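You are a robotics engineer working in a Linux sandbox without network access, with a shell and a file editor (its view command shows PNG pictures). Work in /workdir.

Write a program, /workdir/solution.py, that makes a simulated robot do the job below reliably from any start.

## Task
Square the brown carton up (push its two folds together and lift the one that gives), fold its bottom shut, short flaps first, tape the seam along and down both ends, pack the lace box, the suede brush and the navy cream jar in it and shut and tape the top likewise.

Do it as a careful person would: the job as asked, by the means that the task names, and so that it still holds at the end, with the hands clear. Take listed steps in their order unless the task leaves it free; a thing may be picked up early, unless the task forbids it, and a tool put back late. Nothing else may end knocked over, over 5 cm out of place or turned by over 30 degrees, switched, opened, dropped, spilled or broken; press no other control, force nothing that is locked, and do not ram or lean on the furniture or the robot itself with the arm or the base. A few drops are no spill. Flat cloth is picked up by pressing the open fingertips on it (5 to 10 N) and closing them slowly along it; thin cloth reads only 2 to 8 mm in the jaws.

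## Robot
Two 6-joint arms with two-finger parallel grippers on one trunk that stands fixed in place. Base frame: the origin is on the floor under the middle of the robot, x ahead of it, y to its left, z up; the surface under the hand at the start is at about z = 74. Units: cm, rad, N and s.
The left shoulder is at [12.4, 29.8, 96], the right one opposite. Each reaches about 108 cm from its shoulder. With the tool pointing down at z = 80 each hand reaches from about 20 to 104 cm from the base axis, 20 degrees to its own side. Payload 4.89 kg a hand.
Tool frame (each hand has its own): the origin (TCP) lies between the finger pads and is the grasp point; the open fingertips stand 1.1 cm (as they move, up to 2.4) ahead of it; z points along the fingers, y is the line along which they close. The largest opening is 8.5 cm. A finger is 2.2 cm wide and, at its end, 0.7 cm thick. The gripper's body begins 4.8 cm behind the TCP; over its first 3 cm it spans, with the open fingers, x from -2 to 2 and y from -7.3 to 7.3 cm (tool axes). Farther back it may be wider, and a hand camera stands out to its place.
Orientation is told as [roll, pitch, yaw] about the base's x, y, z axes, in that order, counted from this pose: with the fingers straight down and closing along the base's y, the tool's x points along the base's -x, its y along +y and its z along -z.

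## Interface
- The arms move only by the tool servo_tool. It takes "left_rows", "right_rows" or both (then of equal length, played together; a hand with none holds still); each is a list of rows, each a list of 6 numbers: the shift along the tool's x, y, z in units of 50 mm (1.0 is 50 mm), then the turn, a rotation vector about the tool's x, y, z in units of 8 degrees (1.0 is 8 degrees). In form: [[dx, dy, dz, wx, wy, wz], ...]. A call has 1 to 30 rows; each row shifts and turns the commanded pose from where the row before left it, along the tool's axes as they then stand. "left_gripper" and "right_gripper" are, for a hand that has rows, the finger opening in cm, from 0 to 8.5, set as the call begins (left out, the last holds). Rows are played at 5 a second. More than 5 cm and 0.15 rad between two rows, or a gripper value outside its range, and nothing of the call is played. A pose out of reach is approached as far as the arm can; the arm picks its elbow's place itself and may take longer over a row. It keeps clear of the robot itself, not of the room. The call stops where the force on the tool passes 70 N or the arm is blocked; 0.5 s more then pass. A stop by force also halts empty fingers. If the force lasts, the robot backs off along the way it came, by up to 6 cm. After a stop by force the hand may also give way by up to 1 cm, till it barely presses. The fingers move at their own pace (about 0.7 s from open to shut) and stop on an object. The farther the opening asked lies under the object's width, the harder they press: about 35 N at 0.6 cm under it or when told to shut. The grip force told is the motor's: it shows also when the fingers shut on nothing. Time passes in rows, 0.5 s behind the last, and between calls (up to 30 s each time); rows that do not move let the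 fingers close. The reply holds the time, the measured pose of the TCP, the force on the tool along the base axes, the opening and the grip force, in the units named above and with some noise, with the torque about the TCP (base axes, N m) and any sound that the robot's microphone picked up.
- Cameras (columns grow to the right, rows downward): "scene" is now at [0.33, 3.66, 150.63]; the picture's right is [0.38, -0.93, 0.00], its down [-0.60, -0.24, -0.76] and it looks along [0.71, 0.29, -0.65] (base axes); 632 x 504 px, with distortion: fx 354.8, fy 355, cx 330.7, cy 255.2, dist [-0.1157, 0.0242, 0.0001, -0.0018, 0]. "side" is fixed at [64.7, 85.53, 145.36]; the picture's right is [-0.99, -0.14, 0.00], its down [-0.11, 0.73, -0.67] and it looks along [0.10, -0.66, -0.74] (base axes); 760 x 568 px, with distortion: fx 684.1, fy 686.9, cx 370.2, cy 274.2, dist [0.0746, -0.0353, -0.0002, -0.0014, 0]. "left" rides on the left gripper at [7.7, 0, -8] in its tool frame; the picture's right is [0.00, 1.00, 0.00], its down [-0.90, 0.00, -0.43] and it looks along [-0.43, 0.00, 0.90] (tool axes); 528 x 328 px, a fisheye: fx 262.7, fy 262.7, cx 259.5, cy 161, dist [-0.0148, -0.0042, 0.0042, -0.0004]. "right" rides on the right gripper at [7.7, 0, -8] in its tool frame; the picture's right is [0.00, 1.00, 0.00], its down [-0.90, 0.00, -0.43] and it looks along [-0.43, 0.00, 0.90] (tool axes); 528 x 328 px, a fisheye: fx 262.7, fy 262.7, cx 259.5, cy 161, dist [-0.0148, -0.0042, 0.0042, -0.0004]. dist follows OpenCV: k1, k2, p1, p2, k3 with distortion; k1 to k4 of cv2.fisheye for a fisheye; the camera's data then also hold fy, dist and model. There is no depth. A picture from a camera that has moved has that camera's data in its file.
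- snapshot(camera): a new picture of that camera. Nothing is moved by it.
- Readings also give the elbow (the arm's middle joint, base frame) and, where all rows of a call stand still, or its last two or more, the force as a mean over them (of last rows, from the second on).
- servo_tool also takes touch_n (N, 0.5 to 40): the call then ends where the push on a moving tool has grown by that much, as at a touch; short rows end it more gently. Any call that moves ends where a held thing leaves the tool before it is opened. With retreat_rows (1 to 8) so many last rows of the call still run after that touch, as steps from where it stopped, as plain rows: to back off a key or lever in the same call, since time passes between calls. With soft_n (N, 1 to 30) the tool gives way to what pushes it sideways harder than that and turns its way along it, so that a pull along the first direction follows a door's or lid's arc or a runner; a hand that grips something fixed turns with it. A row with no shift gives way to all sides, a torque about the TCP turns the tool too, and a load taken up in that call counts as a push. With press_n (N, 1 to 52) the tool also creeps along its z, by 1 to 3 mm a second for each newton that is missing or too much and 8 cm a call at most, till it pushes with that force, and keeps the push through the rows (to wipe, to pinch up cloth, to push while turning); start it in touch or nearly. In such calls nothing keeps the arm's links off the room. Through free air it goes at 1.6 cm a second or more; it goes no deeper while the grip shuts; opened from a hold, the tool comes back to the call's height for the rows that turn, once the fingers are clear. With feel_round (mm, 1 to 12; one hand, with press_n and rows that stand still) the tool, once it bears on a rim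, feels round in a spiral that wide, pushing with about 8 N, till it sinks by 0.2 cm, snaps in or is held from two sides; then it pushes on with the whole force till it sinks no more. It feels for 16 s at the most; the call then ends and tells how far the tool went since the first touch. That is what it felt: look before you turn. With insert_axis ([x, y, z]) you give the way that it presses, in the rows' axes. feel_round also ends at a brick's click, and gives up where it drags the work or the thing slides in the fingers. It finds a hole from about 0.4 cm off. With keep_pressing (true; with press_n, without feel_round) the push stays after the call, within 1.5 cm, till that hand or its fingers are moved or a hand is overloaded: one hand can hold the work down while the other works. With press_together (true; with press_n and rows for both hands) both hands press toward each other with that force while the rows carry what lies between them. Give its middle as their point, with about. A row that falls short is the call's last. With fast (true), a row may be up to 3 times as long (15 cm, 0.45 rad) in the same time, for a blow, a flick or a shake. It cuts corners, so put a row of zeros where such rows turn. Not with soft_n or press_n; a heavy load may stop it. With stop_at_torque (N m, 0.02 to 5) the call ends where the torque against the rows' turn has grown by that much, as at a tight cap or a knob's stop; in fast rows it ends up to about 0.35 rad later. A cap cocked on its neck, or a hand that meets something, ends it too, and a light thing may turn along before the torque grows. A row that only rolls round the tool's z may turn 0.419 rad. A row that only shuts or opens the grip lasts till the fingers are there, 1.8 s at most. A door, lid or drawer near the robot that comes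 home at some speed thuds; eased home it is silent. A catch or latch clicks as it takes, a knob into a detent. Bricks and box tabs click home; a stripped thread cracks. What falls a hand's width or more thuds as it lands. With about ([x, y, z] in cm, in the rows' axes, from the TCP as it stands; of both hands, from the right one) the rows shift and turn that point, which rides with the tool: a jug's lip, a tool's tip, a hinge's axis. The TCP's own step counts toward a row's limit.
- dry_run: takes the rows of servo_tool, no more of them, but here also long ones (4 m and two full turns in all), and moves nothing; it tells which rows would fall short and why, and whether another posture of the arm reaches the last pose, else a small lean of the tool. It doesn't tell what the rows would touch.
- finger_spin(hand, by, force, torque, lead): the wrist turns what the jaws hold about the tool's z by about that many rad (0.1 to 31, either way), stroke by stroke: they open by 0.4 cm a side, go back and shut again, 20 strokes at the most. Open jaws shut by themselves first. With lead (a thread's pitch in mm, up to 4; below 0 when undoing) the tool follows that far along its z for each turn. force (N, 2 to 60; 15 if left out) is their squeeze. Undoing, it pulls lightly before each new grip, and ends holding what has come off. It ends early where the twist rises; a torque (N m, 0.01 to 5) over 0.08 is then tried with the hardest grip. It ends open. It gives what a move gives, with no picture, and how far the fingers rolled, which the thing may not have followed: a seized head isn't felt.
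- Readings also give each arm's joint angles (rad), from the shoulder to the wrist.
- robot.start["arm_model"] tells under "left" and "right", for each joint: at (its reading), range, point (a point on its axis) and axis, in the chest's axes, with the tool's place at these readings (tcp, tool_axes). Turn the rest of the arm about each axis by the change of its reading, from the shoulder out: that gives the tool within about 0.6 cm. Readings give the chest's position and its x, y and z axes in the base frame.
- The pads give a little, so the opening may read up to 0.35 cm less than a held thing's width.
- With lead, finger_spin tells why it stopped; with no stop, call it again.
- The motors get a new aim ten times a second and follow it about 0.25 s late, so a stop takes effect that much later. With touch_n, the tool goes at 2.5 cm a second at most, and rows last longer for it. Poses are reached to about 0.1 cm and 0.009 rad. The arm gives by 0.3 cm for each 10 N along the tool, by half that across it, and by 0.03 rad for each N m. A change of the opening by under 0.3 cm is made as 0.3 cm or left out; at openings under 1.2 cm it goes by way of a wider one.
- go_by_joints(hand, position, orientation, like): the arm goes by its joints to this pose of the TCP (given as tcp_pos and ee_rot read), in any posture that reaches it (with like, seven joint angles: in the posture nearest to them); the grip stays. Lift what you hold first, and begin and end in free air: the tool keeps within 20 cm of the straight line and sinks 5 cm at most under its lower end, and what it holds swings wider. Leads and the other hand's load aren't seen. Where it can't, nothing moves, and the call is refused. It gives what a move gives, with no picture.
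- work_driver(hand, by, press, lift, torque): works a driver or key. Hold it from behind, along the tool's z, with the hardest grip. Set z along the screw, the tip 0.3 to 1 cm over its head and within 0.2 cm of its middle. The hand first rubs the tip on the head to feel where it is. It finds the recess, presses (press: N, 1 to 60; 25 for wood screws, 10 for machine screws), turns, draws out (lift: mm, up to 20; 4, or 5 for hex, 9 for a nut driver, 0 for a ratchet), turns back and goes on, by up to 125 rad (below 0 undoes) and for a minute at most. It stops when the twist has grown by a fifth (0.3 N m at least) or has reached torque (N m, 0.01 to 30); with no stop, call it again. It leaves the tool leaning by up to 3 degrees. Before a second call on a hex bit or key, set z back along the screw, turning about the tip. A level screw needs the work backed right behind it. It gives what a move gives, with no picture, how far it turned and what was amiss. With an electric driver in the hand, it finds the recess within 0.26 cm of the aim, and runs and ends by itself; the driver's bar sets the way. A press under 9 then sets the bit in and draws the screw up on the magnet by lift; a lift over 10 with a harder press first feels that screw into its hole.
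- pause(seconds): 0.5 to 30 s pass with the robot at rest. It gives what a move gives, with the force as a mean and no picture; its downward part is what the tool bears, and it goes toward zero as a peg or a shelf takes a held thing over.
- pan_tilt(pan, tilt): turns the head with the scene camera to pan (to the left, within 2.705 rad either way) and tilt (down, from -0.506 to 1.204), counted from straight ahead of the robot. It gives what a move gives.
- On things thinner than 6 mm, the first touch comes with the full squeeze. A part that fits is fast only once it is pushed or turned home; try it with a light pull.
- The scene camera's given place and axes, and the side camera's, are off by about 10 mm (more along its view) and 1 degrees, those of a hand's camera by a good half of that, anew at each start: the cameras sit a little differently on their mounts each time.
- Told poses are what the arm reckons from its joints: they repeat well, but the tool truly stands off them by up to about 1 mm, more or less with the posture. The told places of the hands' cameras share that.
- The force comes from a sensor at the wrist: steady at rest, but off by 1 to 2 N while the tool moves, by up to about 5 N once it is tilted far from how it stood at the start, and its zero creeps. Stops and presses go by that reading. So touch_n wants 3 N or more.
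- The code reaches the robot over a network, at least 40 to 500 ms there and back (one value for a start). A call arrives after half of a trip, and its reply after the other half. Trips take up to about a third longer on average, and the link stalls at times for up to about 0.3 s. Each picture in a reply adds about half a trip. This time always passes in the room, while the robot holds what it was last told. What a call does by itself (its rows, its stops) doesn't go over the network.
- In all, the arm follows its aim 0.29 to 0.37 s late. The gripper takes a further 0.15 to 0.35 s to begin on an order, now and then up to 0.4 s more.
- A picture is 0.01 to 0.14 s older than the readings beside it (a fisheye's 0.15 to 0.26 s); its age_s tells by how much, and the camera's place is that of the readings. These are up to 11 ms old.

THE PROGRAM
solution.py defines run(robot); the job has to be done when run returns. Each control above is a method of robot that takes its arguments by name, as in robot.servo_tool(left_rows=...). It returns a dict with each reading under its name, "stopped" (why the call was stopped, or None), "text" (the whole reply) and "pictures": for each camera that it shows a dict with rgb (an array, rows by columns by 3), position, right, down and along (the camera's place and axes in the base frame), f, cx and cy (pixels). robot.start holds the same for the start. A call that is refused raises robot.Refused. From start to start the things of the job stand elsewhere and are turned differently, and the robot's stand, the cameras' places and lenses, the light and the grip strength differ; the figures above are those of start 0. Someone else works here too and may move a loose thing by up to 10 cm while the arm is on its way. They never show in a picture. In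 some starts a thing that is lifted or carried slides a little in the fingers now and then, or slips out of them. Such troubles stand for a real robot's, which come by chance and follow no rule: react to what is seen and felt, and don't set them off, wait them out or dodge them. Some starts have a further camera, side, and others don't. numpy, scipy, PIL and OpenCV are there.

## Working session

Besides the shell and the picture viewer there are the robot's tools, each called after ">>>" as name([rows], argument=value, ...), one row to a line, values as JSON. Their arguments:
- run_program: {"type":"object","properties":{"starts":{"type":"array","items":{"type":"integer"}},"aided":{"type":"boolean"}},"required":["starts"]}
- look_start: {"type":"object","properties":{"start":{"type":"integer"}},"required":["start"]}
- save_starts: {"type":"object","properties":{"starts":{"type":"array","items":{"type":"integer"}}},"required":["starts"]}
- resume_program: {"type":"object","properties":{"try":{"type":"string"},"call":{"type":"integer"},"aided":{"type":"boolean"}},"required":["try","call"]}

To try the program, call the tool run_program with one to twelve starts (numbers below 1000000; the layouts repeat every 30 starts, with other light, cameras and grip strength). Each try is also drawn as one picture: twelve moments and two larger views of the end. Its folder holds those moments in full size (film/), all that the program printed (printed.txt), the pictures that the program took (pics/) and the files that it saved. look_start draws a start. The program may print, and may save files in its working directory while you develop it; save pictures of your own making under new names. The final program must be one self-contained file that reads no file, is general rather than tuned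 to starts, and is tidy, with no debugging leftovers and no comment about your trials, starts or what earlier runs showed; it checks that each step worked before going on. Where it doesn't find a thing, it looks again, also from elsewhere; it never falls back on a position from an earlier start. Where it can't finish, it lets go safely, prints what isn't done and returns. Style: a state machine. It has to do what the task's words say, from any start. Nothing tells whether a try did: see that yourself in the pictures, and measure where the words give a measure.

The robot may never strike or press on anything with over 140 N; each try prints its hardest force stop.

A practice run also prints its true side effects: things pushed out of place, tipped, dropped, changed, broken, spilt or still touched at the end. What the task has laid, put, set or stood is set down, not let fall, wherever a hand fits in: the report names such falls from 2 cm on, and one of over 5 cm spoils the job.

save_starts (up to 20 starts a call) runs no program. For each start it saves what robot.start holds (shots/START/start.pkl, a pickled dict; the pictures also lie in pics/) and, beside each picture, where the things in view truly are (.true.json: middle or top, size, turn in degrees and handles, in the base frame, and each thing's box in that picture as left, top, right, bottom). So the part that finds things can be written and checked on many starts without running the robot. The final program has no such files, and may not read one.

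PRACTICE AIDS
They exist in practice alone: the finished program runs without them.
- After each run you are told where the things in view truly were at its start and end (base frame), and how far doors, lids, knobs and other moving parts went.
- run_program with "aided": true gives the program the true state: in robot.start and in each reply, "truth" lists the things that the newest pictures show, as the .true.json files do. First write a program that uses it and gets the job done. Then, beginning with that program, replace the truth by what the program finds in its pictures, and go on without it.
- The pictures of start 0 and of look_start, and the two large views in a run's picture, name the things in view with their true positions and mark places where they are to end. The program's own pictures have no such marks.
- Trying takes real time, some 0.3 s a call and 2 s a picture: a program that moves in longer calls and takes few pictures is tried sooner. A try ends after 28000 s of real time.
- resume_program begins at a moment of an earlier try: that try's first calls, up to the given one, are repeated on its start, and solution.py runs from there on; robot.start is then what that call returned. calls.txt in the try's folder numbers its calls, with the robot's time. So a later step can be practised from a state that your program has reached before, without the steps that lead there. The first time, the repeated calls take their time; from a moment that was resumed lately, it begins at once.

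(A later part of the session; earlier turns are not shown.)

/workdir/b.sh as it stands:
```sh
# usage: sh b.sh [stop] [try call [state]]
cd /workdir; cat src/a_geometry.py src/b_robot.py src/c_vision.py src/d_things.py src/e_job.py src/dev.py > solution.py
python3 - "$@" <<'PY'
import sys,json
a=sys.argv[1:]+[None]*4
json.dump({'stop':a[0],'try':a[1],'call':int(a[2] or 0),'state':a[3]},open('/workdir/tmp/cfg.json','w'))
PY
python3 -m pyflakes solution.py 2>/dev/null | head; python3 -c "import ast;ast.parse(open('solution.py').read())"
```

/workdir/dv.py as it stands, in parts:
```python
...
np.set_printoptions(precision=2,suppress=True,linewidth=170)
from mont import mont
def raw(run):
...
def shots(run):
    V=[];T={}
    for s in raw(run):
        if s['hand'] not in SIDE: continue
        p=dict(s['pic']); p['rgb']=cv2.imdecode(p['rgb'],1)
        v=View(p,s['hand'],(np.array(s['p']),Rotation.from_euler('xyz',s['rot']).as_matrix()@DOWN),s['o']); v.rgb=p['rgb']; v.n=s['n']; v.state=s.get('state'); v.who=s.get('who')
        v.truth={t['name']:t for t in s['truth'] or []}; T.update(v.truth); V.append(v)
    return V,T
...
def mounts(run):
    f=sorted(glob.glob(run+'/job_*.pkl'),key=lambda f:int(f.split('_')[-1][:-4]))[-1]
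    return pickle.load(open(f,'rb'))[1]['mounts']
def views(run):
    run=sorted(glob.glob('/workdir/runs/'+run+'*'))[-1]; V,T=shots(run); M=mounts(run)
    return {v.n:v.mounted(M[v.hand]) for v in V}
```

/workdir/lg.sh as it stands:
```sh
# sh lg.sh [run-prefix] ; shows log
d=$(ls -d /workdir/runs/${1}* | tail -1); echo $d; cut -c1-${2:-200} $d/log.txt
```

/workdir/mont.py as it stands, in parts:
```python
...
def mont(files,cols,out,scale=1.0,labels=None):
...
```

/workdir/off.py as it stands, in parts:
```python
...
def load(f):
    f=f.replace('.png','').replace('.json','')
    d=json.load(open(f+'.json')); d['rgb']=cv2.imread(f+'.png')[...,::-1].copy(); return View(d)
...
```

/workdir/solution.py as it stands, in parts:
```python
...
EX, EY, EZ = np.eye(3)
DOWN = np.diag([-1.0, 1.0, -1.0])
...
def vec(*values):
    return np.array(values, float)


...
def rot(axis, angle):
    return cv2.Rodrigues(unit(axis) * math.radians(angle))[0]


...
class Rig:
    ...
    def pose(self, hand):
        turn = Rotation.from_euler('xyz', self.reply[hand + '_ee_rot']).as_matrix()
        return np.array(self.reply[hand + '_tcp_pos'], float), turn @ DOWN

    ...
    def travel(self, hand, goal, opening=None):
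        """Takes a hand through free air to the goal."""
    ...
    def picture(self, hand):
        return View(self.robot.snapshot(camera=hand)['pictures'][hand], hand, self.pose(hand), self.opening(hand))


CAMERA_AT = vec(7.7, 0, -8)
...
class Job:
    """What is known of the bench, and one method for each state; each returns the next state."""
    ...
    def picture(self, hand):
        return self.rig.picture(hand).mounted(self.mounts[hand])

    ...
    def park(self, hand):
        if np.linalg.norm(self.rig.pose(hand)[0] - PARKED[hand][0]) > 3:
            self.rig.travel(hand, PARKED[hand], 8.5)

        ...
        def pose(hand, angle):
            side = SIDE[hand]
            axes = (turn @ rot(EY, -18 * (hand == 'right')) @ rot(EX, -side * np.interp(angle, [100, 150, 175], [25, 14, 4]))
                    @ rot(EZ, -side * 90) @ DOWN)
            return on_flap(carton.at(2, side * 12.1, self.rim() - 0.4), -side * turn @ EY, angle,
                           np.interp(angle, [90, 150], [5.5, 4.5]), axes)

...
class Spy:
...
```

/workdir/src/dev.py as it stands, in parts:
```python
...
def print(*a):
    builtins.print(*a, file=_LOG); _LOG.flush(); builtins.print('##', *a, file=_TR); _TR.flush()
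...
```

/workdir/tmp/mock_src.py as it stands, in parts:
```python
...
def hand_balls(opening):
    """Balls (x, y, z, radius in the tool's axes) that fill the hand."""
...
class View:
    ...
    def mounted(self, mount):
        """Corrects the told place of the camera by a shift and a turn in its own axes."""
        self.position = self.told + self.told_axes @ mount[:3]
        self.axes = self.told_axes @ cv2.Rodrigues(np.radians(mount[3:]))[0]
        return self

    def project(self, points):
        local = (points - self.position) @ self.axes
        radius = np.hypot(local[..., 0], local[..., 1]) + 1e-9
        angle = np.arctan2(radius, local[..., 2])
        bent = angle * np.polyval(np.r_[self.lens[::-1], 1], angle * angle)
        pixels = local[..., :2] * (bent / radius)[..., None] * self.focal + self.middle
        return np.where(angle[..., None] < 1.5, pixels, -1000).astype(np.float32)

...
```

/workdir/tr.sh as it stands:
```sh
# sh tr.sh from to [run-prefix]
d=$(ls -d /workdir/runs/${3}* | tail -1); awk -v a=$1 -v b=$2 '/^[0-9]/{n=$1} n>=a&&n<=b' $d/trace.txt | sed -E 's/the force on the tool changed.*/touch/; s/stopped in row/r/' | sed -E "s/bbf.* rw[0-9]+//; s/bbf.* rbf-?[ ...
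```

```bash
cd /workdir && for s in 0 1 2 7; do sh lg.sh 029_start$s 160; done
```

```text
/workdir/runs/029_start0
[0 t0 cpu0] survey None  
[18 t47 cpu8] align flat (79.8,29.1,-17.7) bbf0 btf0 bw178 fbf0 ftf0 lbf0 ltf0 lw2 rbf-0 rw2
[36 t96 cpu8] align flat (63.3,35.0,0.0) bbf0 btf0 bw178 fbf0 ftf0 lbf0 ltf0 lw2 rbf-0 rw2
[38 t98 cpu9] gather flat (64.4,35.0,-1.5) bbf0 btf0 bw178 fbf0 ftf0 lbf0 ltf0 lw2 rbf-0 rw2
[51 t124 cpu11] gather flat (64.4,35.0,-1.5) bbf0 btf0 bw178 fbf0 ftf0 lbf0 ltf0 lw2 rbf-0 rtf-0 rw2
[68 t155 cpu12] gather flat (64.4,35.0,-1.5) bbf0 btf0 bw178 fbf0 ftf0 lbf0 ltf0 lw2 rbf-0 rtf-0 rw2
[68 t155 cpu12] square flat (64.4,35.0,-1.5) bbf0 btf0 bw178 fbf0 ftf0 lbf0 ltf0 lw2 rbf-0 rtf-0 rw2
[85 t206 cpu13] stand squared (64.9,27.8,1.2) bbf0 btf0 bw102 fbf0 ftf0 lbf0 ltf0 lw78 rbf-0 rtf-0 rw2
[95 t234 cpu13] short_flaps bottom open (69.3,32.0,0.0) bbf0 btf0 bw91 fbf0 ftf0 lbf0 ltf0 lw89 rbf-0 rtf-0 rw89
[101 t255 cpu14] long_flaps bottom open (69.3,31.8,0.5) bbf-2 btf0 bw92 fbf-2 ftf1 lbf97 ltf0 lw88 rbf98 rtf-0 rw88
[118 t303 cpu15] tape bottom shut (72.4,31.7,-0.9) bbf90 btf3 bw90 fbf87 ftf-1 lbf90 ltf0 lw90 rbf90 rtf-0 rw90
[184 t455 cpu17] inspect bottom shut (73.1,32.5,2.5) bbf90 btf1 bw90 fbf90 ftf1 lbf90 ltf0 lw90 rbf90 rtf-0 rw90
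seam 1.0 0.0 0.8125
inspect: there is no tape on the seam
[190 t470 cpu18] long_flaps bottom shut (73.1,32.5,1.7) bbf90 btf1 bw90 fbf90 ftf1 lbf90 ltf0 lw90 rbf90 rtf-0 rw90
[207 t522 cpu18] tape bottom shut (73.1,32.4,1.6) bbf90 btf1 bw90 fbf90 ftf1 lbf90 ltf0 lw90 rbf90 rtf-0 rw90
[265 t661 cpu21] inspect bottom shut (73.2,32.4,1.7) bbf90 btf0 bw90 fbf90 ftf1 lbf90 ltf0 lw90 rbf90 rtf-0 rw90
seam 1.0 0.0 0.8125
inspect: there is no tape on the seam
[271 t677 cpu21] long_flaps bottom shut (73.0,32.4,0.8) bbf90 btf0 bw90 fbf90 ftf1 lbf90 ltf0 lw90 rbf90 rtf-0 rw90
[288 t728 cpu22] tape bottom shut (73.1,32.3,0.8) bbf90 btf0 bw90 fbf90 ftf1 lbf90 ltf0 lw90 rbf90 rtf-0 rw90
[345 t864 cpu24] inspect bottom shut (73.1,32.2,0.8) bbf90 btf0 bw90 fbf90 ftf1 lbf90 ltf0 lw90 rbf90 rtf-0 rw90
seam 1.0 0.0 0.8125
inspect: there is no tape on the seam
Not done: fold the bottom shut, tape the bottom, pack the lace box, pack the suede brush, pack the navy cream jar, fold the top shut, tape the top
[351 t880] end bbf90 btf0 bw90 fbf90 ftf1 lbf90 ltf0 lw90 rbf90 rtf-0 rw90
/workdir/runs/029_start1
[0 t0 cpu0] survey None  
[18 t47 cpu8] align flat (82.3,27.3,0.0) bbf0 btf0 bw178 fbf0 ftf0 lbf0 ltf0 lw2 rbf-0
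[35 t93 cpu9] align flat (68.2,27.0,0.0) bbf0 btf0 bw178 fbf0 ftf0 lbf0 ltf0 lw2 rbf0
[37 t95 cpu9] gather flat (69.1,27.0,0.0) bbf0 btf0 bw178 fbf0 ftf0 lbf0 ltf0 lw2 rbf0
[50 t128 cpu11] gather flat (69.1,27.0,0.0) bbf0 btf0 bw178 fbf0 ftf0 lbf0 ltf0 lw2 rbf0 rtf-0 rw2
[66 t173 cpu14] gather flat (69.1,27.0,0.0) bbf0 btf0 bw178 fbf0 ftf0 lbf0 ltf0 lw2 rbf0 rtf-0 rw2
[66 t173 cpu14] square flat (69.1,27.0,0.0) bbf0 btf0 bw178 fbf0 ftf0 lbf0 ltf0 lw2 rbf0 rtf-0 rw2
square: the carton has not opened
[81 t216 cpu15] stand squared (72.2,38.2,-0.9) bbf0 btf0 bw156 fbf0 ftf-0 lbf0 ltf2 lw24 rbf-0 rtf-0 rw2
stand: the carton is not seen squared
[87 t224 cpu16] stand squared (72.2,38.2,-0.9) bbf0 btf0 bw156 fbf0 ftf-0 lbf0 ltf2 lw24 rbf-0 rtf-0 rw2
stand: the carton is not seen squared
[93 t231 cpu18] stand squared (72.2,38.2,-0.9) bbf0 btf0 bw156 fbf0 ftf-0 lbf0 ltf2 lw24 rbf-0 rtf-0 rw2
stand: the carton is not seen squared
Not done: square the carton up, fold the bottom shut, tape the bottom, pack the lace box, pack the suede brush, pack the navy cream jar, fold the top shut, tape
[99 t239] end bbf0 btf0 bw156 fbf0 ftf-0 lbf0 ltf2 lw24 rbf-0 rtf-0 rw2
/workdir/runs/029_start2
[0 t0 cpu0] survey None  
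[18 t43 cpu8] align flat (84.5,28.2,-7.7) bbf0 btf0 bw178 fbf0 ftf0 lbf0 ltf0 lw2 rbf-0
[36 t88 cpu9] align flat (68.2,30.5,0.0) bbf0 btf0 bw178 fbf0 ftf0 lbf0 ltf0 lw2 rbf-0
[38 t90 cpu10] gather flat (68.9,30.6,0.1) bbf0 btf0 bw178 fbf0 ftf0 lbf0 ltf0 lw2 rbf-0
[51 t116 cpu11] gather flat (68.9,30.6,0.1) bbf0 btf0 bw178 fbf0 ftf0 lbf0 ltf0 lw2 rbf0 rtf-0 rw2
[65 t147 cpu12] gather flat (68.9,30.6,0.1) bbf0 btf0 bw178 fbf0 ftf0 lbf0 ltf0 lw2 rbf0 rtf-0 rw2
[80 t168 cpu13] gather flat (68.9,30.6,0.1) bbf0 btf0 bw178 fbf0 ftf0 lbf0 ltf0 lw2 rbf0 rtf-0 rw2
[94 t196 cpu14] gather flat (68.9,30.6,0.1) bbf0 btf0 bw178 fbf0 ftf0 lbf0 ltf0 lw2 rbf0 rtf-0 rw2
[94 t196 cpu14] square flat (68.9,30.6,0.1) bbf0 btf0 bw178 fbf0 ftf0 lbf0 ltf0 lw2 rbf0 rtf-0 rw2
[110 t236 cpu15] stand squared (69.0,23.6,2.2) -0 bbf0 btf0 bw103 fbf0 ftf0 lbf0 ltf0 lw77 rbf0 rtf-0 rw2
[120 t263 cpu16] short_flaps bottom open (74.2,27.7,0.0) -0 bbf0 btf1 bw93 fbf0 ftf0 lbf0 ltf0 lw87 rbf0 rtf-0 rw87
[126 t282 cpu16] long_flaps bottom open (74.4,27.9,2.0) -0 bbf-1 btf0 bw92 fbf-2 ftf1 lbf96 ltf0 lw88 rbf96 rtf-0 rw88
[143 t329 cpu18] tape bottom shut (77.2,28.2,1.0) -0 bbf90 btf3 bw91 fbf87 ftf-1 lbf90 ltf0 lw89 rbf90 rtf-0 rw89
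[209 t468 cpu20] inspect bottom shut (78.2,29.0,2.5) -0 bbf90 btf1 bw91 fbf90 ftf1 lbf90 ltf0 lw89 rbf90 rtf-0 rw89
seam 1.0 0.7 1.0
left end 1.0 1.0 1.0
seam 1.0 0.9 1.0
right end 1.0 1.0 1.0
[219 t492 cpu21] lay_over bottom shut (78.0,28.8,2.0) -0 bbf90 btf1 bw91 fbf90 ftf1 lbf90 ltf0 lw89 rbf90 rtf-0 rw89
[229 t522 cpu21] set_upright on its side (66.6,27.7,0.0) -0 bbf90 btf1 bw91 fbf90 ftf1 lbf90 ltf0 lw89 rbf90 rtf-0 rw89
[239 t551 cpu21] pack top open (74.2,27.7,0.0) -0 bbf90 btf1 bw91 fbf90 ftf1 lbf90 ltf0 lw89 rbf90 rtf-0 rw89
[255 t596 cpu22] pack top open (74.3,28.0,-0.4) -0 bbf90 btf1 bw91 fbf90 ftf1 lbf90 ltf0 lw89 rbf90 rtf-0 rw89
[270 t640 cpu23] pack top open (74.6,27.7,-0.3) -0 bbf90 btf1 bw91 fbf90 ftf1 lbf90 ltf0 lw89 rbf90 rtf-0 rw89
pack: the navy cream jar meets something on its way down
[289 t694 cpu24] pack top open (74.6,27.7,-0.3) -0 bbf90 btf1 bw91 fbf90 ftf1 lbf90 ltf0 lw89 rbf90 rtf-0 rw89
pack: the navy cream jar meets something on its way down
[308 t748 cpu25] pack top open (74.6,27.7,-0.4) -0 bbf90 btf1 bw91 fbf90 ftf1 lbf90 ltf0 lw89 rbf90 rtf-0 rw89
pack: the navy cream jar meets something on its way down
Not done: pack the navy cream jar, fold the top shut, tape the top
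[327 t802] end -0 bbf90 btf1 bw91 fbf90 ftf1 lbf90 ltf0 lw89 rbf90 rtf-0 rw89
/workdir/runs/029_start7
[0 t0 cpu0] survey None  
[18 t49 cpu8] align flat (84.1,26.6,-3.1) bbf0 btf0 bw178 fbf0 ftf0 lbf0 ltf0 lw2 rbf-0
[37 t99 cpu9] align flat (73.3,27.5,0.0) bbf0 btf0 bw178 fbf0 ftf0 lbf0 ltf0 lw2 rbf-0
[39 t105 cpu9] gather flat (73.7,27.5,0.6) bbf0 btf0 bw178 fbf0 ftf0 lbf0 ltf0 lw2 rbf-0
[52 t139 cpu11] gather flat (73.7,27.5,0.6) bbf0 btf0 bw178 fbf0 ftf0 lbf0 ltf0 lw2 rbf-0 rtf-0 rw2
[65 t169 cpu13] gather flat (73.7,27.5,0.6) bbf0 btf0 bw178 fbf0 ftf0 lbf0 ltf0 lw2 rbf-0 rtf-0 rw2
[82 t201 cpu14] gather flat (73.7,27.5,0.6) bbf0 btf0 bw178 fbf0 ftf0 lbf0 ltf0 lw2 rbf-0 rtf-0 rw2
[95 t234 cpu16] gather flat (73.7,27.5,0.6) bbf0 btf0 bw178 fbf0 ftf0 lbf0 ltf0 lw2 rbf-0 rtf-0 rw2
[95 t234 cpu16] square flat (73.7,27.5,0.6) bbf0 btf0 bw178 fbf0 ftf0 lbf0 ltf0 lw2 rbf-0 rtf-0 rw2
square: the carton has not opened
[111 t282 cpu17] stand squared (76.4,32.7,0.3) bbf0 btf0 bw155 fbf0 ftf0 lbf0 ltf1 lw25 rbf-0 rtf-0 rw2
stand: the carton is not seen squared
[117 t290 cpu19] stand squared (76.4,32.7,0.3) bbf0 btf0 bw155 fbf0 ftf0 lbf0 ltf1 lw25 rbf-0 rtf-0 rw2
stand: the carton is not seen squared
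[123 t298 cpu20] stand squared (76.4,32.7,0.3) bbf0 btf0 bw155 fbf0 ftf0 lbf0 ltf1 lw25 rbf-0 rtf-0 rw2
stand: the carton is not seen squared
Not done: square the carton up, fold the bottom shut, tape the bottom, pack the lace box, pack the suede brush, pack the navy cream jar, fold the top shut, tape
[129 t306] end bbf0 btf0 bw155 fbf0 ftf0 lbf0 ltf1 lw25 rbf-0 rtf-0 rw2
```

```bash
cd /workdir && sh tr.sh 67 81 029_start1 260; echo; sh tr.sh 69 85 029_start0 260; echo;  sh tr.sh 96 110 029_start2 260; ls runs/029_start1 runs/029_start1/film
```

```text
67 t177 sight_carton:717>look:709>T 10 L(64.3,25.3,101.6) F(-0.6,0.8,1.2) o8.5 
68  PIC left  box(70.8,-5.8,75.4)60/0 inside(64.5,35.6,82.8)-90/ brush(83.8,0.2,76.0)-24/0 jar(90.3,8.2,76.1)-45/0
69 t180 square:978>T 11 L(68.9,49.1,83.0) F(0.2,0.2,0.2) o6.0 
70 t184 square:979>T 13 R(69.2,8.9,84.7) F(0.1,-0.6,0.2) o8.5 
71 t187 square:980 2 L(68.9,49.2,77.6) F(0.7,1.0,0.7) o6.0 R(69.3,9.0,79.2) F(0.1,-0.2,0.2) o8.5 
72 t189 square:982 6 L(69.0,49.2,76.1) F(-0.2,0.4,0.3) o6.0 R(69.3,9.0,77.7) F(-0.2,-0.2,0.4) o8.5 
73 t191 square:984 7 L(69.0,48.5,76.1) F(0.0,11.7,-0.3) o6.0 R(69.4,10.2,77.7) F(-0.3,-11.7,-0.1) o8.6 
74 t198 square:997 27 L(69.0,41.3,76.1) F(0.7,3.7,0.8) o6.0 R(70.0,16.8,89.5) F(-1.5,-3.1,5.2) o8.6 
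75 t200 square:1000 8 L(63.0,55.0,100.2) F(-0.1,-0.2,1.3) o6.0 
76 t202 square:1005 8 R(69.6,25.7,87.5) F(-0.3,-0.9,-0.4) o8.5 
77 t207 square:1006 17 R(69.7,29.9,83.5) F(-0.2,-1.7,0.2) o8.5 
78 t210 square:1007 12 R(70.0,17.8,89.3) F(0.1,0.5,-0.2) o8.5 
79 t213 square:1008 9 R(66.9,7.8,95.2) F(-0.2,0.4,-0.1) o8.5 
80 t216 sight_carton:717>look:709>T 13 L(64.2,26.0,109.7) F(-0.4,0.8,1.5) o6.0 
81  PIC left  box(70.8,-5.8,75.4)60/0 inside(64.2,52.8,82.9)-91/ brush(83.8,0.2,76.0)-24/0 jar(90.3,8.2,76.1)-45/0
## square: the carton has not opened
## [81 t216 cpu15] stand squared (72.2,38.2,-0.9) 

69 t159 sight_carton:717>look:709>T 9 L(59.9,36.9,101.4) F(1.4,-1.6,-0.3) o8.5 
70  PIC left  box(86.5,15.1,75.3)97/0 inside(60.0,43.6,82.8)-91/ brush(81.3,3.4,76.0)-2/0 jar(65.8,4.0,76.1)144/0
71 t166 square:978>T 30 L(64.8,51.8,88.7) F(0.6,-0.9,0.1) o6.0 
72 t169 square:978>T 12 L(64.8,57.2,83.1) F(0.6,-0.5,0.8) o6.0 
73 t173 square:979>T 14 R(63.5,17.0,84.7) F(-0.6,0.3,-0.4) o8.5 
74 t176 square:980 2 L(64.9,57.2,77.6) F(1.0,-0.3,0.6) o6.0 R(63.5,17.0,79.2) F(-0.8,0.7,0.1) o8.5 
75 t178 square:982 6 L(64.9,57.2,76.0) F(0.5,-0.1,0.9) o6.0 R(63.5,17.0,77.7) F(-0.8,1.0,-0.2) o8.5 
76 t181 square:984 7 L(64.8,56.7,76.1) F(-0.1,12.6,-0.4) o6.0 R(63.6,18.2,77.6) F(0.0,-12.0,-0.4) o8.6 
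77 t188 square:997 30 L(64.9,45.7,76.2) F(1.9,6.2,-0.8) o6.0 R(65.1,20.6,89.4) F(-0.9,-4.1,7.5) o8.6 
78 t189 square:997 1 L(64.9,45.7,76.2) F(1.1,6.5,1.3) o6.0 R(65.0,21.1,89.5) F(-1.9,-5.6,8.1) o8.6 
79 t191 square:1000 8 L(58.8,59.4,100.1) F(1.3,-1.7,0.2) o6.0 
80 t194 square:1005 8 R(64.6,30.5,89.2) F(4.1,9.8,28.9) o8.6 
81 t197 square:1006 17 R(64.6,32.4,86.4) F(0.4,-1.4,3.8) o8.6 STOP r 11 (right hand): touch
82 t199 square:1007 9 R(64.9,22.2,89.4) F(-1.7,2.1,4.6) o8.5 
83 t202 square:1008 9 R(62.0,12.1,95.1) F(0.0,0.9,-0.3) o8.5 
84 t206 sight_carton:717>look:709>T 13 L(59.5,30.3,109.6) F(0.5,-0.6,-0.1) o6.0 
85  PIC left  box(86.5,15.1,75.3)97/0 inside(60.5,31.5,82.8)-90/ brush(81.3,3.4,76.0)-2/0 jar(65.8,4.0,76.1)144/0
## [85 t206 cpu13] stand squared (64.9,27.8,1.2) 

96  PIC left  box(88.7,10.1,75.3)-90/0 inside(64.4,38.9,82.8)-90/ brush(82.6,-0.1,76.0)180/0 jar(70.7,-0.1,76.1)22/0 gun(90.4,60.8,76.9)4/0
97 t203 square:978>T 12 L(68.8,52.8,83.0) F(0.1,-0.1,0.6) o6.0 
98 t206 square:979>T 14 R(68.7,12.5,84.6) F(0.7,0.5,0.6) o8.5 
99 t209 square:980 2 L(68.8,52.8,77.6) F(-0.4,0.3,1.1) o6.0 R(68.9,12.5,79.2) F(0.7,0.7,1.2) o8.5 
100 t211 square:982 6 L(68.8,52.8,76.1) F(-0.1,-0.7,1.3) o6.0 R(68.8,12.6,77.7) F(1.1,1.0,1.0) o8.5 
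101 t213 square:984 7 L(68.8,52.2,76.1) F(0.4,11.5,0.2) o6.0 R(69.0,13.7,77.7) F(0.7,-11.4,0.7) o8.6 
102 t220 square:997 30 L(68.8,41.3,76.2) F(1.6,6.1,-1.3) o6.1 R(69.8,16.2,89.5) F(1.0,-3.3,9.0) o8.7 
103 t221 square:997 1 L(68.8,41.3,76.1) F(1.7,5.8,-1.2) o6.1 R(69.7,16.8,89.6) F(-0.8,-3.2,10.9) o8.7 
104 t223 square:1000 8 L(62.7,55.0,100.1) F(0.2,-1.2,-0.3) o6.0 
105 t225 square:1005 8 R(69.2,25.9,88.0) F(-0.6,3.1,4.5) o8.6 
106 t228 square:1006 17 R(69.4,27.9,86.5) F(-1.0,0.3,2.5) o8.6 STOP r 11 (right hand): touch
107 t231 square:1007 9 R(69.7,17.9,89.4) F(0.8,2.3,6.1) o8.5 
108 t233 square:1008 9 R(66.7,7.9,95.2) F(0.9,1.6,1.8) o8.5 
109 t236 sight_carton:717>look:709>T 13 L(64.0,25.9,109.7) F(0.5,0.4,1.3) o6.0 
110  PIC left -0  box(88.7,10.1,75.3)-90/0 inside(64.6,27.3,82.8)-89/ brush(82.6,-0.1,76.0)180/0 jar(70.7,-0.1,76.1)22/0
## [110 t236 cpu15] stand squared (69.0,23.6,2.2) -0 
runs/029_start1:
calls.txt
film
film.png
job_0.pkl
job_18.pkl
job_35.pkl
job_37.pkl
job_50.pkl
job_66.pkl
job_81.pkl
job_87.pkl
job_93.pkl
log.txt
pics
printed.txt
shots.pkl
solution.py
trace.txt

runs/029_start1/film:
00_0s.png
01_26s.png
02_44s.png
03_69s.png
04_79s.png
05_95s.png
06_111s.png
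07_137s.png
08_156s.png
09_187s.png
10_210s.png
11_239s.png
```

```bash
cd /workdir && sh tr.sh 120 143 029_start2 220; cat > tmp/v1.py <<'E'
exec(open('/workdir/dv.py').read())
V=views('029_start2'); print(sorted(V))
ims=[]
for n in (122,130,145,241,257,272):
    n=min(V,key=lambda k:abs(k-n)); v=V[n]; print(n,v.state,v.position)
    ims.append(np.ascontiguousarray(v.rgb[...,::-1]))
mont(ims,3)
E
python3 tmp/v1.py; cat mont.py
```

```text
120 t263 stand:1056>tip:1048 7 L(75.5,47.0,91.3) F(-0.2,-1.2,-1.0) o6.0 R(75.8,8.5,91.3) F(1.6,0.4,1.6) o6.0 
## [120 t263 cpu16] short_flaps bottom open (74.2,27.7,0.0) -0 
121 t268 sight_carton:717>look:709>T 19 L(69.5,26.1,119.3) F(-0.2,0.0,0.9) o6.0 
122  PIC left -0  box(88.7,10.1,75.3)-90/0 inside(74.2,28.2,92.1)-87/ brush(82.6,-0.1,76.0)180/0 jar(70.7,-0.1,76.1)22/0
123 t272 short_flaps:1090>T 15 L(75.8,45.8,100.6) F(-0.4,-1.0,0.0) o0.0 
124 t274 short_flaps:1090>T 7 R(76.4,9.8,100.5) F(0.3,1.1,0.6) o0.0 
125 t279 short_flaps:1093 24 L(76.1,37.9,90.8) F(1.8,-4.2,2.3) o0.0 R(75.9,18.2,90.8) F(-0.5,3.6,3.7) o0.0 
126 t282 short_flaps:1095 11 L(73.1,44.7,101.9) F(0.3,-0.9,0.0) o0.0 R(72.9,11.1,101.8) F(0.7,0.7,0.3) o0.0 
## [126 t282 cpu16] long_flaps bottom open (74.4,27.9,2.0) -0 
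127 t286 long_flaps:1104>park:765>T 14 R(46.0,-21.9,106.1) F(1.0,0.7,0.0) o8.5 
128 t292 sight_carton:717>look:709>T 25 L(69.9,26.0,119.3) F(-0.2,0.3,1.3) o0.0 
129  PIC left -0  box(88.7,10.1,75.3)-90/0 inside(74.1,28.4,92.1)-89/ brush(82.6,-0.1,76.0)180/0 jar(70.7,-0.1,76.1)22/0
130 t299 long_flaps:1116>T 30 R(60.7,25.4,106.5) F(0.1,1.4,0.9) o0.0 
131 t301 long_flaps:1116>T 3 R(61.1,26.2,101.4) F(-0.5,1.5,1.1) o0.0 
132 t304 long_flaps:1117>T 16 L(89.6,38.9,104.3) F(0.6,-1.6,0.0) o0.0 
133 t307 long_flaps:1118 8 L(88.6,30.7,100.4) F(0.3,-1.3,0.1) o0.0 R(63.1,28.2,99.4) F(-0.5,1.2,1.5) o0.0 
134 t313 long_flaps:1120 27 L(80.0,30.6,98.6) F(5.8,-2.1,3.2) o0.0 R(71.7,28.4,97.6) F(-5.5,1.4,5.0) o0.0 
135 t314 long_flaps:1123 5 L(78.9,30.5,96.1) F(3.2,-1.8,4.3) o0.0 R(72.7,28.4,95.5) F(-3.6,2.0,5.6) o0.0 
136 t317 long_flaps:1124 10 L(78.7,34.5,95.8) F(-0.6,-3.2,3.7) o0.0 R(77.4,28.9,95.7) F(-0.5,0.8,3.9) o0.0 
137 t319 long_flaps:1126>press:252 4 R(77.4,28.9,95.3) F(0.0,0.5,4.4) o0.0 
138 t320 long_flaps:1126>press:252 4 R(77.5,28.9,95.1) F(-0.9,-0.1,7.4) o0.0 
139 t322 long_flaps:1126>press:252 4 R(77.4,28.9,94.9) F(-1.1,1.7,8.1) o0.0 
140 t323 long_flaps:1126>press:252 4 R(77.4,28.9,94.8) F(-0.7,1.9,10.4) o0.0 
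141 t324 long_flaps:1126>press:252 4 R(77.4,28.9,94.8) F(-0.4,1.7,12.3) o0.0 
142 t327 long_flaps:1128 5 L(76.7,46.5,103.6) F(0.2,-1.6,-0.5) o0.0 
143 t329 long_flaps:1129>grip:235 1 L(76.8,46.5,103.5) F(0.2,-2.2,0.0) o8.5 
## [143 t329 cpu18] tape bottom shut (77.2,28.2,1.0) -0 
[3, 5, 8, 11, 13, 15, 18, 20, 38, 40, 42, 51, 53, 56, 65, 67, 69, 80, 82, 85, 94, 96, 110, 112, 122, 129, 145, 147, 150, 153, 160, 203, 211, 213, 217, 221, 231, 242, 244, 246, 257, 259, 261, 272, 274, 276, 291, 293, 295, 310, 312, 314]
122 short_flaps [ 74.15  27.04 129.67]
129 long_flaps [ 74.55  27.11 129.65]
145 tape [ 77.07  27.49 121.41]
242 pack [ 74.25  28.65 121.33]
257 pack [ 74.29  27.1  121.35]
272 pack [ 74.64  26.75 121.32]
import sys,cv2,numpy as np
def mont(files,cols,out,scale=1.0,labels=None):
    ims=[cv2.imread(f) if isinstance(f,str) else f for f in files]
    h=max(i.shape[0] for i in ims);w=max(i.shape[1] for i in ims)
    rows=(len(ims)+cols-1)//cols
    M=np.zeros((rows*h,cols*w,3),np.uint8)
    for k,i in enumerate(ims):
        i=i.copy()
        lab=labels[k] if labels else (files[k][-28:] if isinstance(files[k],str) else str(k))
        cv2.putText(i,lab,(5,18),cv2.FONT_HERSHEY_SIMPLEX,0.55,(0,255,255),2)
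        M[k//cols*h:k//cols*h+i.shape[0],k%cols*w:k%cols*w+i.shape[1]]=i
    if scale!=1: M=cv2.resize(M,None,fx=scale,fy=scale,interpolation=cv2.INTER_AREA if scale<1 else cv2.INTER_CUBIC)
    cv2.imwrite(out,M)
if __name__=='__main__':
    mont(sys.argv[4:],int(sys.argv[2]),sys.argv[1],float(sys.argv[3]))Traceback (most recent call last):
  File "/workdir/tmp/v1.py", line 7, in <module>
    mont(ims,3)
    ~~~~^^^^^^^
TypeError: mont() missing 1 required positional argument: 'out'
```

```bash
cd /workdir && sed -i 's/^from mont import mont/from mont import mont as _mont\ndef mont(ims,cols,out="\/workdir\/tmp\/m1.png",scale=1.0,labels=None): _mont(ims,cols,out,scale,labels)/' dv.py && python3 tmp/v1.py >/dev/null
```

```text
(no output)
```

View /workdir/tmp/m1.png

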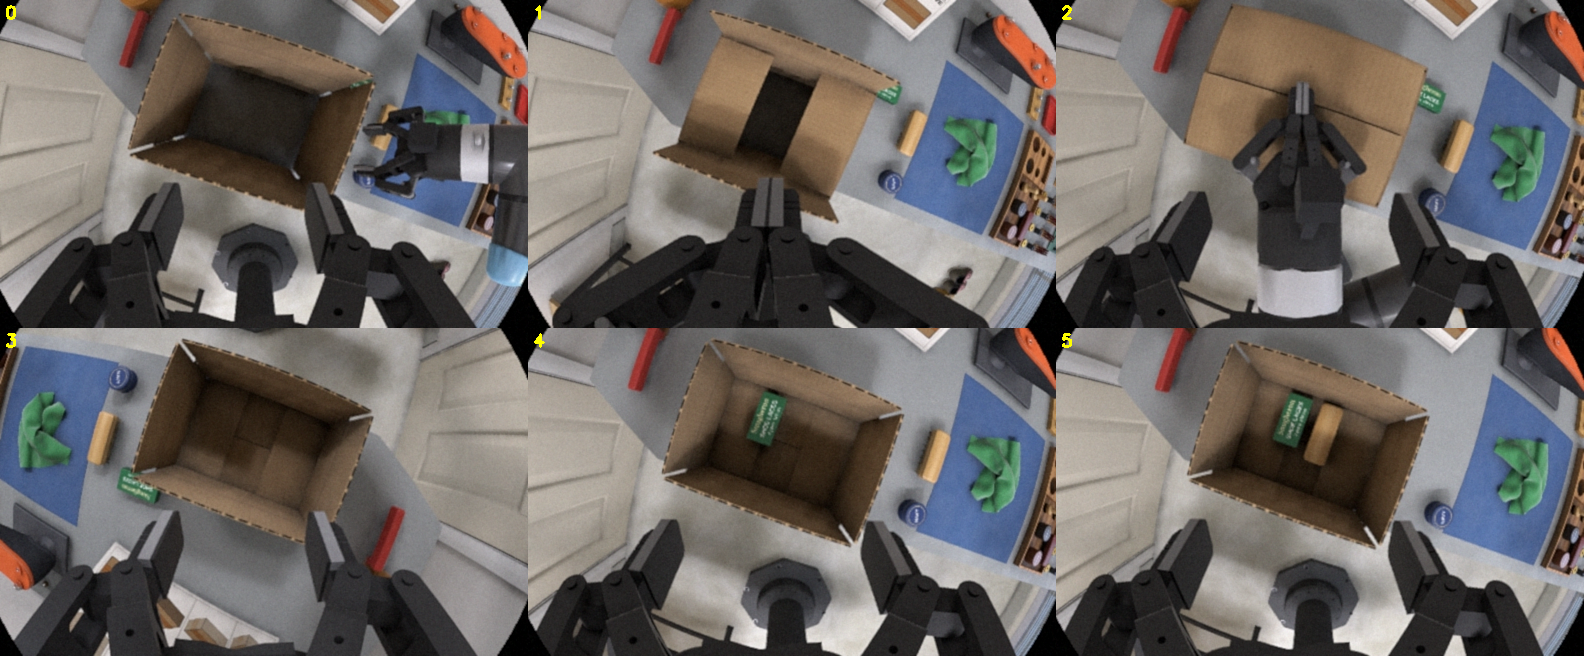

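```bash
cd /workdir && sh tr.sh 240 290 029_start2 220; ls runs/029_start2/film; sed -n 1,60p runs/029_start2/calls.txt | head -5
```

```text
240 t554 pack:1239>park:765>T 13 R(46.1,-22.0,106.0) F(-0.2,0.6,0.2) o8.5 
241 t559 sight_carton:717>look:709>T 22 L(79.0,29.4,111.0) F(0.4,-0.1,0.1) o6.0 
242  PIC left -0  box(88.7,10.1,75.3)-90/0 inside(74.3,27.8,74.8)-91/ brush(82.6,-0.1,76.0)180/0 jar(70.7,-0.1,76.1)22/0
243 t566 close_look:750>look:709>T 26 L(86.2,5.9,91.7) F(0.6,0.9,2.0) o6.0 
244  PIC left -0  box(88.7,10.1,75.3)-90/0 inside(74.3,27.8,74.8)-91/ brush(82.6,-0.1,76.0)180/0 jar(70.7,-0.1,76.1)22/0
245 t568 pack:1250>pick:934>T 7 L(89.0,10.3,83.7) F(0.4,0.4,0.7) o7.1 
246 pick:935> PIC left -0  box(88.7,10.1,75.3)-90/0 inside(74.3,27.8,74.8)-91/ brush(82.6,-0.1,76.0)180/0 jar(70.7,-0.1,76.1)22/0
247 t572 pack:1250>pick:937 15 L(89.0,10.3,76.6) F(0.5,-0.5,1.2) o7.1 
248 t573 pack:1250>pick:939>grip:235 1 L(89.0,10.3,76.6) F(0.4,-0.5,1.5) o4.1 
249 t574 pack:1250>pick:945 4 L(89.0,10.2,82.2) F(1.1,-0.2,0.0) o4.1 
250 t580 pack:1254>put:956>T 25 L(77.2,31.6,98.4) F(0.6,-0.2,0.8) o4.1 
251 t587 pack:1254>put:957 30 L(77.1,31.5,83.6) F(0.6,-0.7,0.3) o4.1 
252 t590 pack:1254>put:957 15 L(77.2,31.5,77.4) F(0.7,-0.3,2.1) o4.1 STOP r 15 (left hand): touch
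253 t592 pack:1254>put:960>grip:235 1 L(77.2,31.5,77.4) F(0.6,0.1,1.1) o5.1 
254 t595 pack:1254>put:962 11 L(77.0,31.5,98.3) F(0.8,0.1,0.3) o5.1 
255 t596 pack:1256>grip:235 1 L(77.0,31.5,98.4) F(0.6,0.0,0.4) o8.5 
## [255 t596 cpu22] pack top open (74.3,28.0,-0.4) -0 
256 t602 sight_carton:717>look:709>T 26 L(69.5,26.3,111.0) F(1.0,-0.1,1.2) o8.5 
257  PIC left -0  box(77.3,31.5,76.0)0/0 inside(74.3,27.8,74.8)-91/ brush(82.6,-0.1,76.0)180/0 jar(70.7,-0.1,76.1)22/0
258 t605 close_look:750>look:709>T 10 L(77.5,-0.1,93.1) F(0.9,0.2,1.0) o8.5 
259  PIC left -0  box(77.3,31.5,76.0)0/0 inside(74.3,27.8,74.8)-91/ brush(82.6,-0.1,76.0)180/0 jar(70.7,-0.1,76.1)22/0
260 t612 pack:1250>pick:934>T 30 L(82.8,-0.1,84.6) F(0.7,-0.5,0.5) o6.4 
261 pick:935> PIC left -0  box(77.3,31.5,76.0)0/0 inside(74.3,27.8,74.8)-91/ brush(82.6,-0.1,76.0)180/0 jar(70.7,-0.1,76.1)22/0
262 t616 pack:1250>pick:937 15 L(82.8,-0.1,77.5) F(0.2,0.1,0.9) o6.4 
263 t617 pack:1250>pick:939>grip:235 1 L(82.8,-0.1,77.5) F(0.0,0.3,1.3) o3.6 
264 t619 pack:1250>pick:945 4 L(82.8,-0.1,83.0) F(0.3,-0.1,0.0) o3.6 
265 t624 pack:1254>put:956>T 22 L(76.9,25.4,99.1) F(0.8,0.1,0.7) o3.6 
266 t630 pack:1254>put:957 30 L(76.9,25.4,84.5) F(0.5,-0.3,0.6) o3.6 
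267 t634 pack:1254>put:957 15 L(76.9,25.4,78.2) F(1.0,-0.3,1.8) o3.6 STOP r 15 (left hand): touch
268 t635 pack:1254>put:960>grip:235 1 L(76.9,25.4,78.2) F(0.6,-0.2,0.6) o4.5 
269 t638 pack:1254>put:962 11 L(76.9,25.5,99.3) F(1.3,-0.2,0.8) o4.5 
270 t640 pack:1256>grip:235 1 L(76.9,25.5,99.3) F(1.0,0.1,0.8) o8.5 
## [270 t640 cpu23] pack top open (74.6,27.7,-0.3) -0 
271 t646 sight_carton:717>look:709>T 27 L(69.9,26.0,111.0) F(0.7,0.0,0.8) o8.5 
272  PIC left -0  box(77.3,31.5,76.0)0/0 inside(74.3,27.8,74.8)-91/ brush(76.7,25.7,76.5)-180/7 jar(70.7,-0.1,76.1)22/0
273 t649 close_look:750>look:709>T 9 L(65.6,-0.1,93.3) F(0.9,-0.2,1.5) o8.5 
274  PIC left -0  box(77.3,31.5,76.0)0/0 inside(74.3,27.8,74.8)-91/ brush(76.7,25.7,76.5)-180/7 jar(70.7,-0.1,76.1)22/0
275 t654 pack:1250>pick:934>T 23 L(69.9,0.4,84.4) F(0.5,-0.6,1.0) o7.7 
276 pick:935> PIC left -0  box(77.3,31.5,76.0)0/0 inside(74.3,27.8,74.8)-91/ brush(76.7,25.7,76.5)-180/7 jar(70.7,-0.1,76.1)22/0
277 t658 pack:1250>pick:937 15 L(71.0,-0.2,77.5) F(0.8,-0.2,1.8) o7.7 
278 t660 pack:1250>pick:939>grip:235 1 L(71.0,-0.2,77.5) F(0.6,-0.5,1.7) o4.8 
279 t661 pack:1250>pick:945 4 L(71.0,-0.2,83.0) F(1.0,-0.5,-1.1) o4.8 
280 t668 pack:1254>put:956>T 30 L(67.3,23.4,102.7) F(0.3,-0.7,-0.7) o4.8 
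281 t670 pack:1254>put:956>T 6 L(69.4,29.4,99.2) F(0.2,0.1,-0.7) o4.8 
282 t676 pack:1254>put:957 30 L(69.4,29.4,84.2) F(0.6,0.5,-0.4) o4.8 
283 t678 pack:1254>put:957 15 L(69.4,29.4,83.8) F(-0.3,0.7,0.9) o4.8 STOP r 3 (left hand): touch
284 t680 pack:1254>put:962 8 L(69.5,29.4,99.2) F(0.4,0.2,-1.3) o4.8 
## pack: the navy cream jar meets something on its way down
285 t686 put_back:967>put:956>T 30 L(69.0,-0.1,89.8) F(1.0,-0.5,-0.5) o4.8 
286 t688 put_back:967>put:956>T 6 L(71.0,-0.1,83.0) F(0.8,-0.4,-0.4) o4.8 
287 t692 recover:1280>put_back:967>put:957 14 L(71.0,-0.1,77.5) F(1.3,-0.5,1.4) o4.8 STOP r 14 (left hand): touch
288 t693 put_back:967>put:960>grip:235 1 L(71.0,-0.1,77.5) F(0.8,-0.3,1.3) o7.6 
289 t694 recover:1280>put_back:967>put:962 3 L(70.9,-0.1,83.0) F(0.9,-0.4,1.0) o7.6 
## [289 t694 cpu24] pack top open (74.6,27.7,-0.3) -0 
290 t699 sight_carton:717>look:709>T 21 L(69.8,26.1,110.9) F(0.6,0.4,1.4) o7.6 
00_0s.png
01_30s.png
02_75s.png
03_105s.png
04_149s.png
05_187s.png
06_263s.png
07_337s.png
08_465s.png
09_580s.png
10_761s.png
11_802s.png
1 1.3 s servo_tool
2 3.5 s servo_tool
3 3.6 s snapshot
4 9.4 s servo_tool
5 9.5 s snapshot
```

```bash
cd /workdir && sh tr.sh 309 327 029_start2 100 | grep -n put; python3 -c "
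from PIL import Image
im=Image.open('runs/029_start2/film/10_761s.png'); print(im.size)"; ls runs/028_start3/film; sh tr.sh 0 400 028_start3 120 | grep -i "STOP" | tail
```

```text
10:318 t775 pack:1254>put:956>T 30 L(67.4,23.5,102.7) F(0.8,-0.5,-0.8) o4.8 
11:319 t777 pack:1254>put:956>T 6 L(69.6,29.4,99.2) F(-0.2,0.1,-0.2) o4.8 
12:320 t784 pack:1254>put:957 30 L(69.4,29.5,84.4) F(0.3,0.0,-0.5) o4.8 
13:321 t785 pack:1254>put:957 15 L(69.3,29.4,83.8) F(0.7,0.7,2.0) o4.8 STOP r 3 (left hand): touch
14:322 t787 pack:1254>put:962 8 L(69.6,29.5,99.2) F(0.3,0.4,-0.7) o4.8 
16:323 t794 put_back:967>put:956>T 30 L(69.0,-0.1,90.0) F(0.2,-1.1,-0.4) o4.8 
17:324 t796 put_back:967>put:956>T 6 L(70.9,-0.1,83.1) F(0.7,-0.5,0.3) o4.8 
18:325 t799 recover:1280>put_back:967>put:957 14 L(71.1,-0.1,77.5) F(0.4,-0.3,2.2) o4.8 STOP r 14 (left
19:326 t801 put_back:967>put:960>grip:235 1 L(71.1,-0.1,77.5) F(0.3,-0.5,1.1) o7.6 
20:327 t802 recover:1280>put_back:967>put:962 3 L(71.0,-0.1,83.0) F(0.5,-0.4,0.4) o7.6 
(640, 400)
00_306s.png
01_348s.png
02_368s.png
03_411s.png
04_461s.png
05_513s.png
06_546s.png
07_606s.png
08_679s.png
09_757s.png
10_798s.png
11_855s.png
186 t524 tape:1210>put_gun:1146 10 L(79.2,54.1,76.9) F(0.2,-1.9,-1.1) o2.2 STOP r 9 (left hand): touch
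205 t582 lay_over:1047>tip:1032 10 L(71.0,42.0,83.9) F(-1.1,2.7,-1.7) o6.0 R(71.2,13.5,83.9) F(1.3,-3.5,-1.4) o6.0 STOP 
230 t665 pack:1242>put:948 15 L(77.1,31.4,77.3) F(-0.1,0.1,1.9) o4.1 STOP r 15 (left hand): touch
245 t708 pack:1242>put:948 15 L(76.5,25.5,78.3) F(0.3,0.6,1.6) o3.6 STOP r 15 (left hand): touch
260 t757 pack:1242>put:948 30 L(69.1,29.8,85.1) F(0.9,0.6,1.6) o4.8 STOP r 30 (left hand): touch
274 t805 pack:1242>put:948 30 L(68.9,29.4,85.1) F(0.4,0.0,1.9) o4.8 STOP r 30 (left hand): touch
291 t855 pack:1238>pick:922>T 30 L(89.5,77.8,97.4) F(-0.2,-0.3,-0.2) o7.6 STOP r 8 (left hand): the arm was blocked (for
```

```bash
cd /workdir && cat > tmp/x1.py <<'E'

def run(robot):
    spy = Spy(robot); job = Job(spy); rig = job.rig
    job.park('right')
    rig.travel('right', (vec(56, 2, 100), DOWN), 5.7)
    for dz, dx in ((10, 0), (10, 4)):
        axes = rot(EX, -90) @ DOWN @ rot(EY, 17)
        rig.travel('left', (vec(56 + dx, 2 + 26, 100 + dz) - axes @ CAMERA_AT, axes), 8.5)
        rig.picture('left')
    pickle.dump(rig.pose('right'), open('rp.pkl', 'wb'))
E
sh b.sh; cat tmp/x1.py >> solution.py
```

```text
(no output)
```

>>> run_program(starts=[0], aided=true)

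```text
start 0: the program ran to its end; ended at 11 s after 6 calls; force stops 0; side effects: none; picture: runs/030_start0/film.png
truly, at the start (base frame, cm): brown carton middle [82.3, 37.3, 74.2], turned -108.0 degrees; lace box middle [95.2, 12.1, 75.3], turned 95.0 degrees; brown carton inside top [78.1, 38.7, 82.8], turned -108.0 degrees; suede brush middle [81.3, 3.4, 76.0], turned -2.0 degrees; navy cream jar middle [65.3, 7.6, 76.1], turned 144.0 degrees; polishing cloth middle [81.1, -15.9, 76.1], its own corners [[75.2, -8.9, 74.2], [73.0, -18.5, 74.2], [88.2, -16.1, 74.2], [86.5, -4.6, 74.3]], 30% lying open; brown carton right bottom flap middle [67.5, 20.5, 74.5], turned to -0.0 degrees (shut 90.0, open 0.0); brown carton right wall middle [76.1, 17.8, 74.5], turned to 2.0 degrees (shut 90.0, open 0.0); brown carton front bottom flap middle [73.4, 40.2, 74.2], turned to 0.0 degrees (shut 90.0, open 0.0); brown carton left bottom flap middle [74.8, 43.4, 74.9], turned to 0.0 degrees (shut 90.0, open 0.0); brown carton back bottom flap middle [68.2, 24.0, 75.2], turned to 0.0 degrees (shut 90.0, open 0.0); brown carton back wall middle [77.2, 21.1, 75.2], turned to 178.0 degrees (shut 90.0, open 0.0); brown cream jar middle [67.4, -43.6, 76.9], turned 0.0 degrees; brown carton back top flap middle [86.1, 18.3, 75.2], turned to 0.0 degrees (shut 90.0, open 0.0); black cream jar middle [75.2, -43.6, 76.9], turned 0.0 degrees
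truly, at the end (base frame, cm): brown carton middle [82.3, 37.3, 74.2], turned -108.0 degrees; lace box middle [95.2, 12.1, 75.3], turned 95.0 degrees; brown carton inside top [78.1, 38.7, 82.8], turned -108.0 degrees; suede brush middle [81.3, 3.4, 76.0], turned -2.0 degrees; navy cream jar middle [65.3, 7.6, 76.1], turned 144.0 degrees; brown carton right bottom flap middle [67.5, 20.5, 74.5], turned to -0.0 degrees (shut 90.0, open 0.0); brown carton back bottom flap middle [68.2, 24.0, 75.2], turned to 0.0 degrees (shut 90.0, open 0.0); brown carton back wall middle [77.2, 21.1, 75.2], turned to 178.0 degrees (shut 90.0, open 0.0); polishing cloth middle [81.1, -15.9, 76.1], its own corners [[75.2, -8.9, 74.2], [73.0, -18.5, 74.2], [88.2, -16.1, 74.2], [86.5, -4.6, 74.3]], 30% lying open; brown carton back top flap middle [86.1, 18.3, 75.2], turned to 0.0 degrees (shut 90.0, open 0.0); brown carton front bottom flap middle [73.4, 40.2, 74.2], turned to 0.0 degrees (shut 90.0, open 0.0); brown carton left bottom flap middle [74.8, 43.4, 74.9], turned to 0.0 degrees (shut 90.0, open 0.0)
truly, parts that move: brown carton right bottom flap turns from 90 (shut) to 0 (open) degrees: -0 at the start, -0 to -0 on the way, -0 at the end; brown carton right wall turns from 90 (shut) to 0 (open) degrees: 2 at the start, 2 to 2 on the way, 2 at the end; brown carton front bottom flap turns from 90 (shut) to 0 (open) degrees: 0 at the start, 0 to 0 on the way, 0 at the end; brown carton left bottom flap turns from 90 (shut) to 0 (open) degrees: 0 at the start, 0 to 0 on the way, 0 at the end; brown carton back bottom flap turns from 90 (shut) to 0 (open) degrees: 0 at the start, 0 to 0 on the way, 0 at the end; brown carton back wall turns from 90 (shut) to 0 (open) degrees: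 178 at the start, 178 to 178 on the way, 178 at the end; brown carton back top flap turns from 90 (shut) to 0 (open) degrees: 0 at the start, 0 to 0 on the way, 0 at the end
```

```bash
cd /workdir && cat runs/030_start0/log.txt; cat > tmp/v2.py <<'E'
exec(open('/workdir/dv.py').read())
V,T=shots('/workdir/runs/030_start0'); M=mounts('/workdir/runs/029_start0'); p,R=pickle.load(open('/workdir/runs/030_start0/rp.pkl','rb'))
v=V[0].mounted(M['left'])
xs,zs=np.meshgrid(np.arange(-13,13,0.04),np.arange(-24,4,0.04))
P=p+xs[...,None]*R[:,0]+zs[...,None]*R[:,2]
px=v.project(P); im=cv2.remap(np.ascontiguousarray(v.rgb[...,::-1]),px[...,0],px[...,1],cv2.INTER_CUBIC)
im=np.clip(im*1.6,0,255).astype(np.uint8)
for x in range(-12,13,2): cv2.line(im,(int((x+13)/0.04),0),(int((x+13)/0.04),699),(0,255,0) if x else (0,0,255),1); cv2.putText(im,str(x),(int((x+13)/0.04),690),0,0.4,(0,255,255))
for z in range(-24,4,2): cv2.line(im,(0,int((z+24)/0.04)),(649,int((z+24)/0.04)),(0,255,0) if z else (0,0,255),1); cv2.putText(im,str(z),(0,int((z+24)/0.04)),0,0.4,(0,255,255))
for x,y,z,r in hand_balls(5.7):
    if abs(y)<0.1: cv2.circle(im,(int((x+13)/0.04),int((z+24)/0.04)),int(r/0.04),(255,0,255),1)
mont([im,np.ascontiguousarray(v.rgb[...,::-1])],2)
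E
python3 tmp/v2.py
```

```text
(no output)
```

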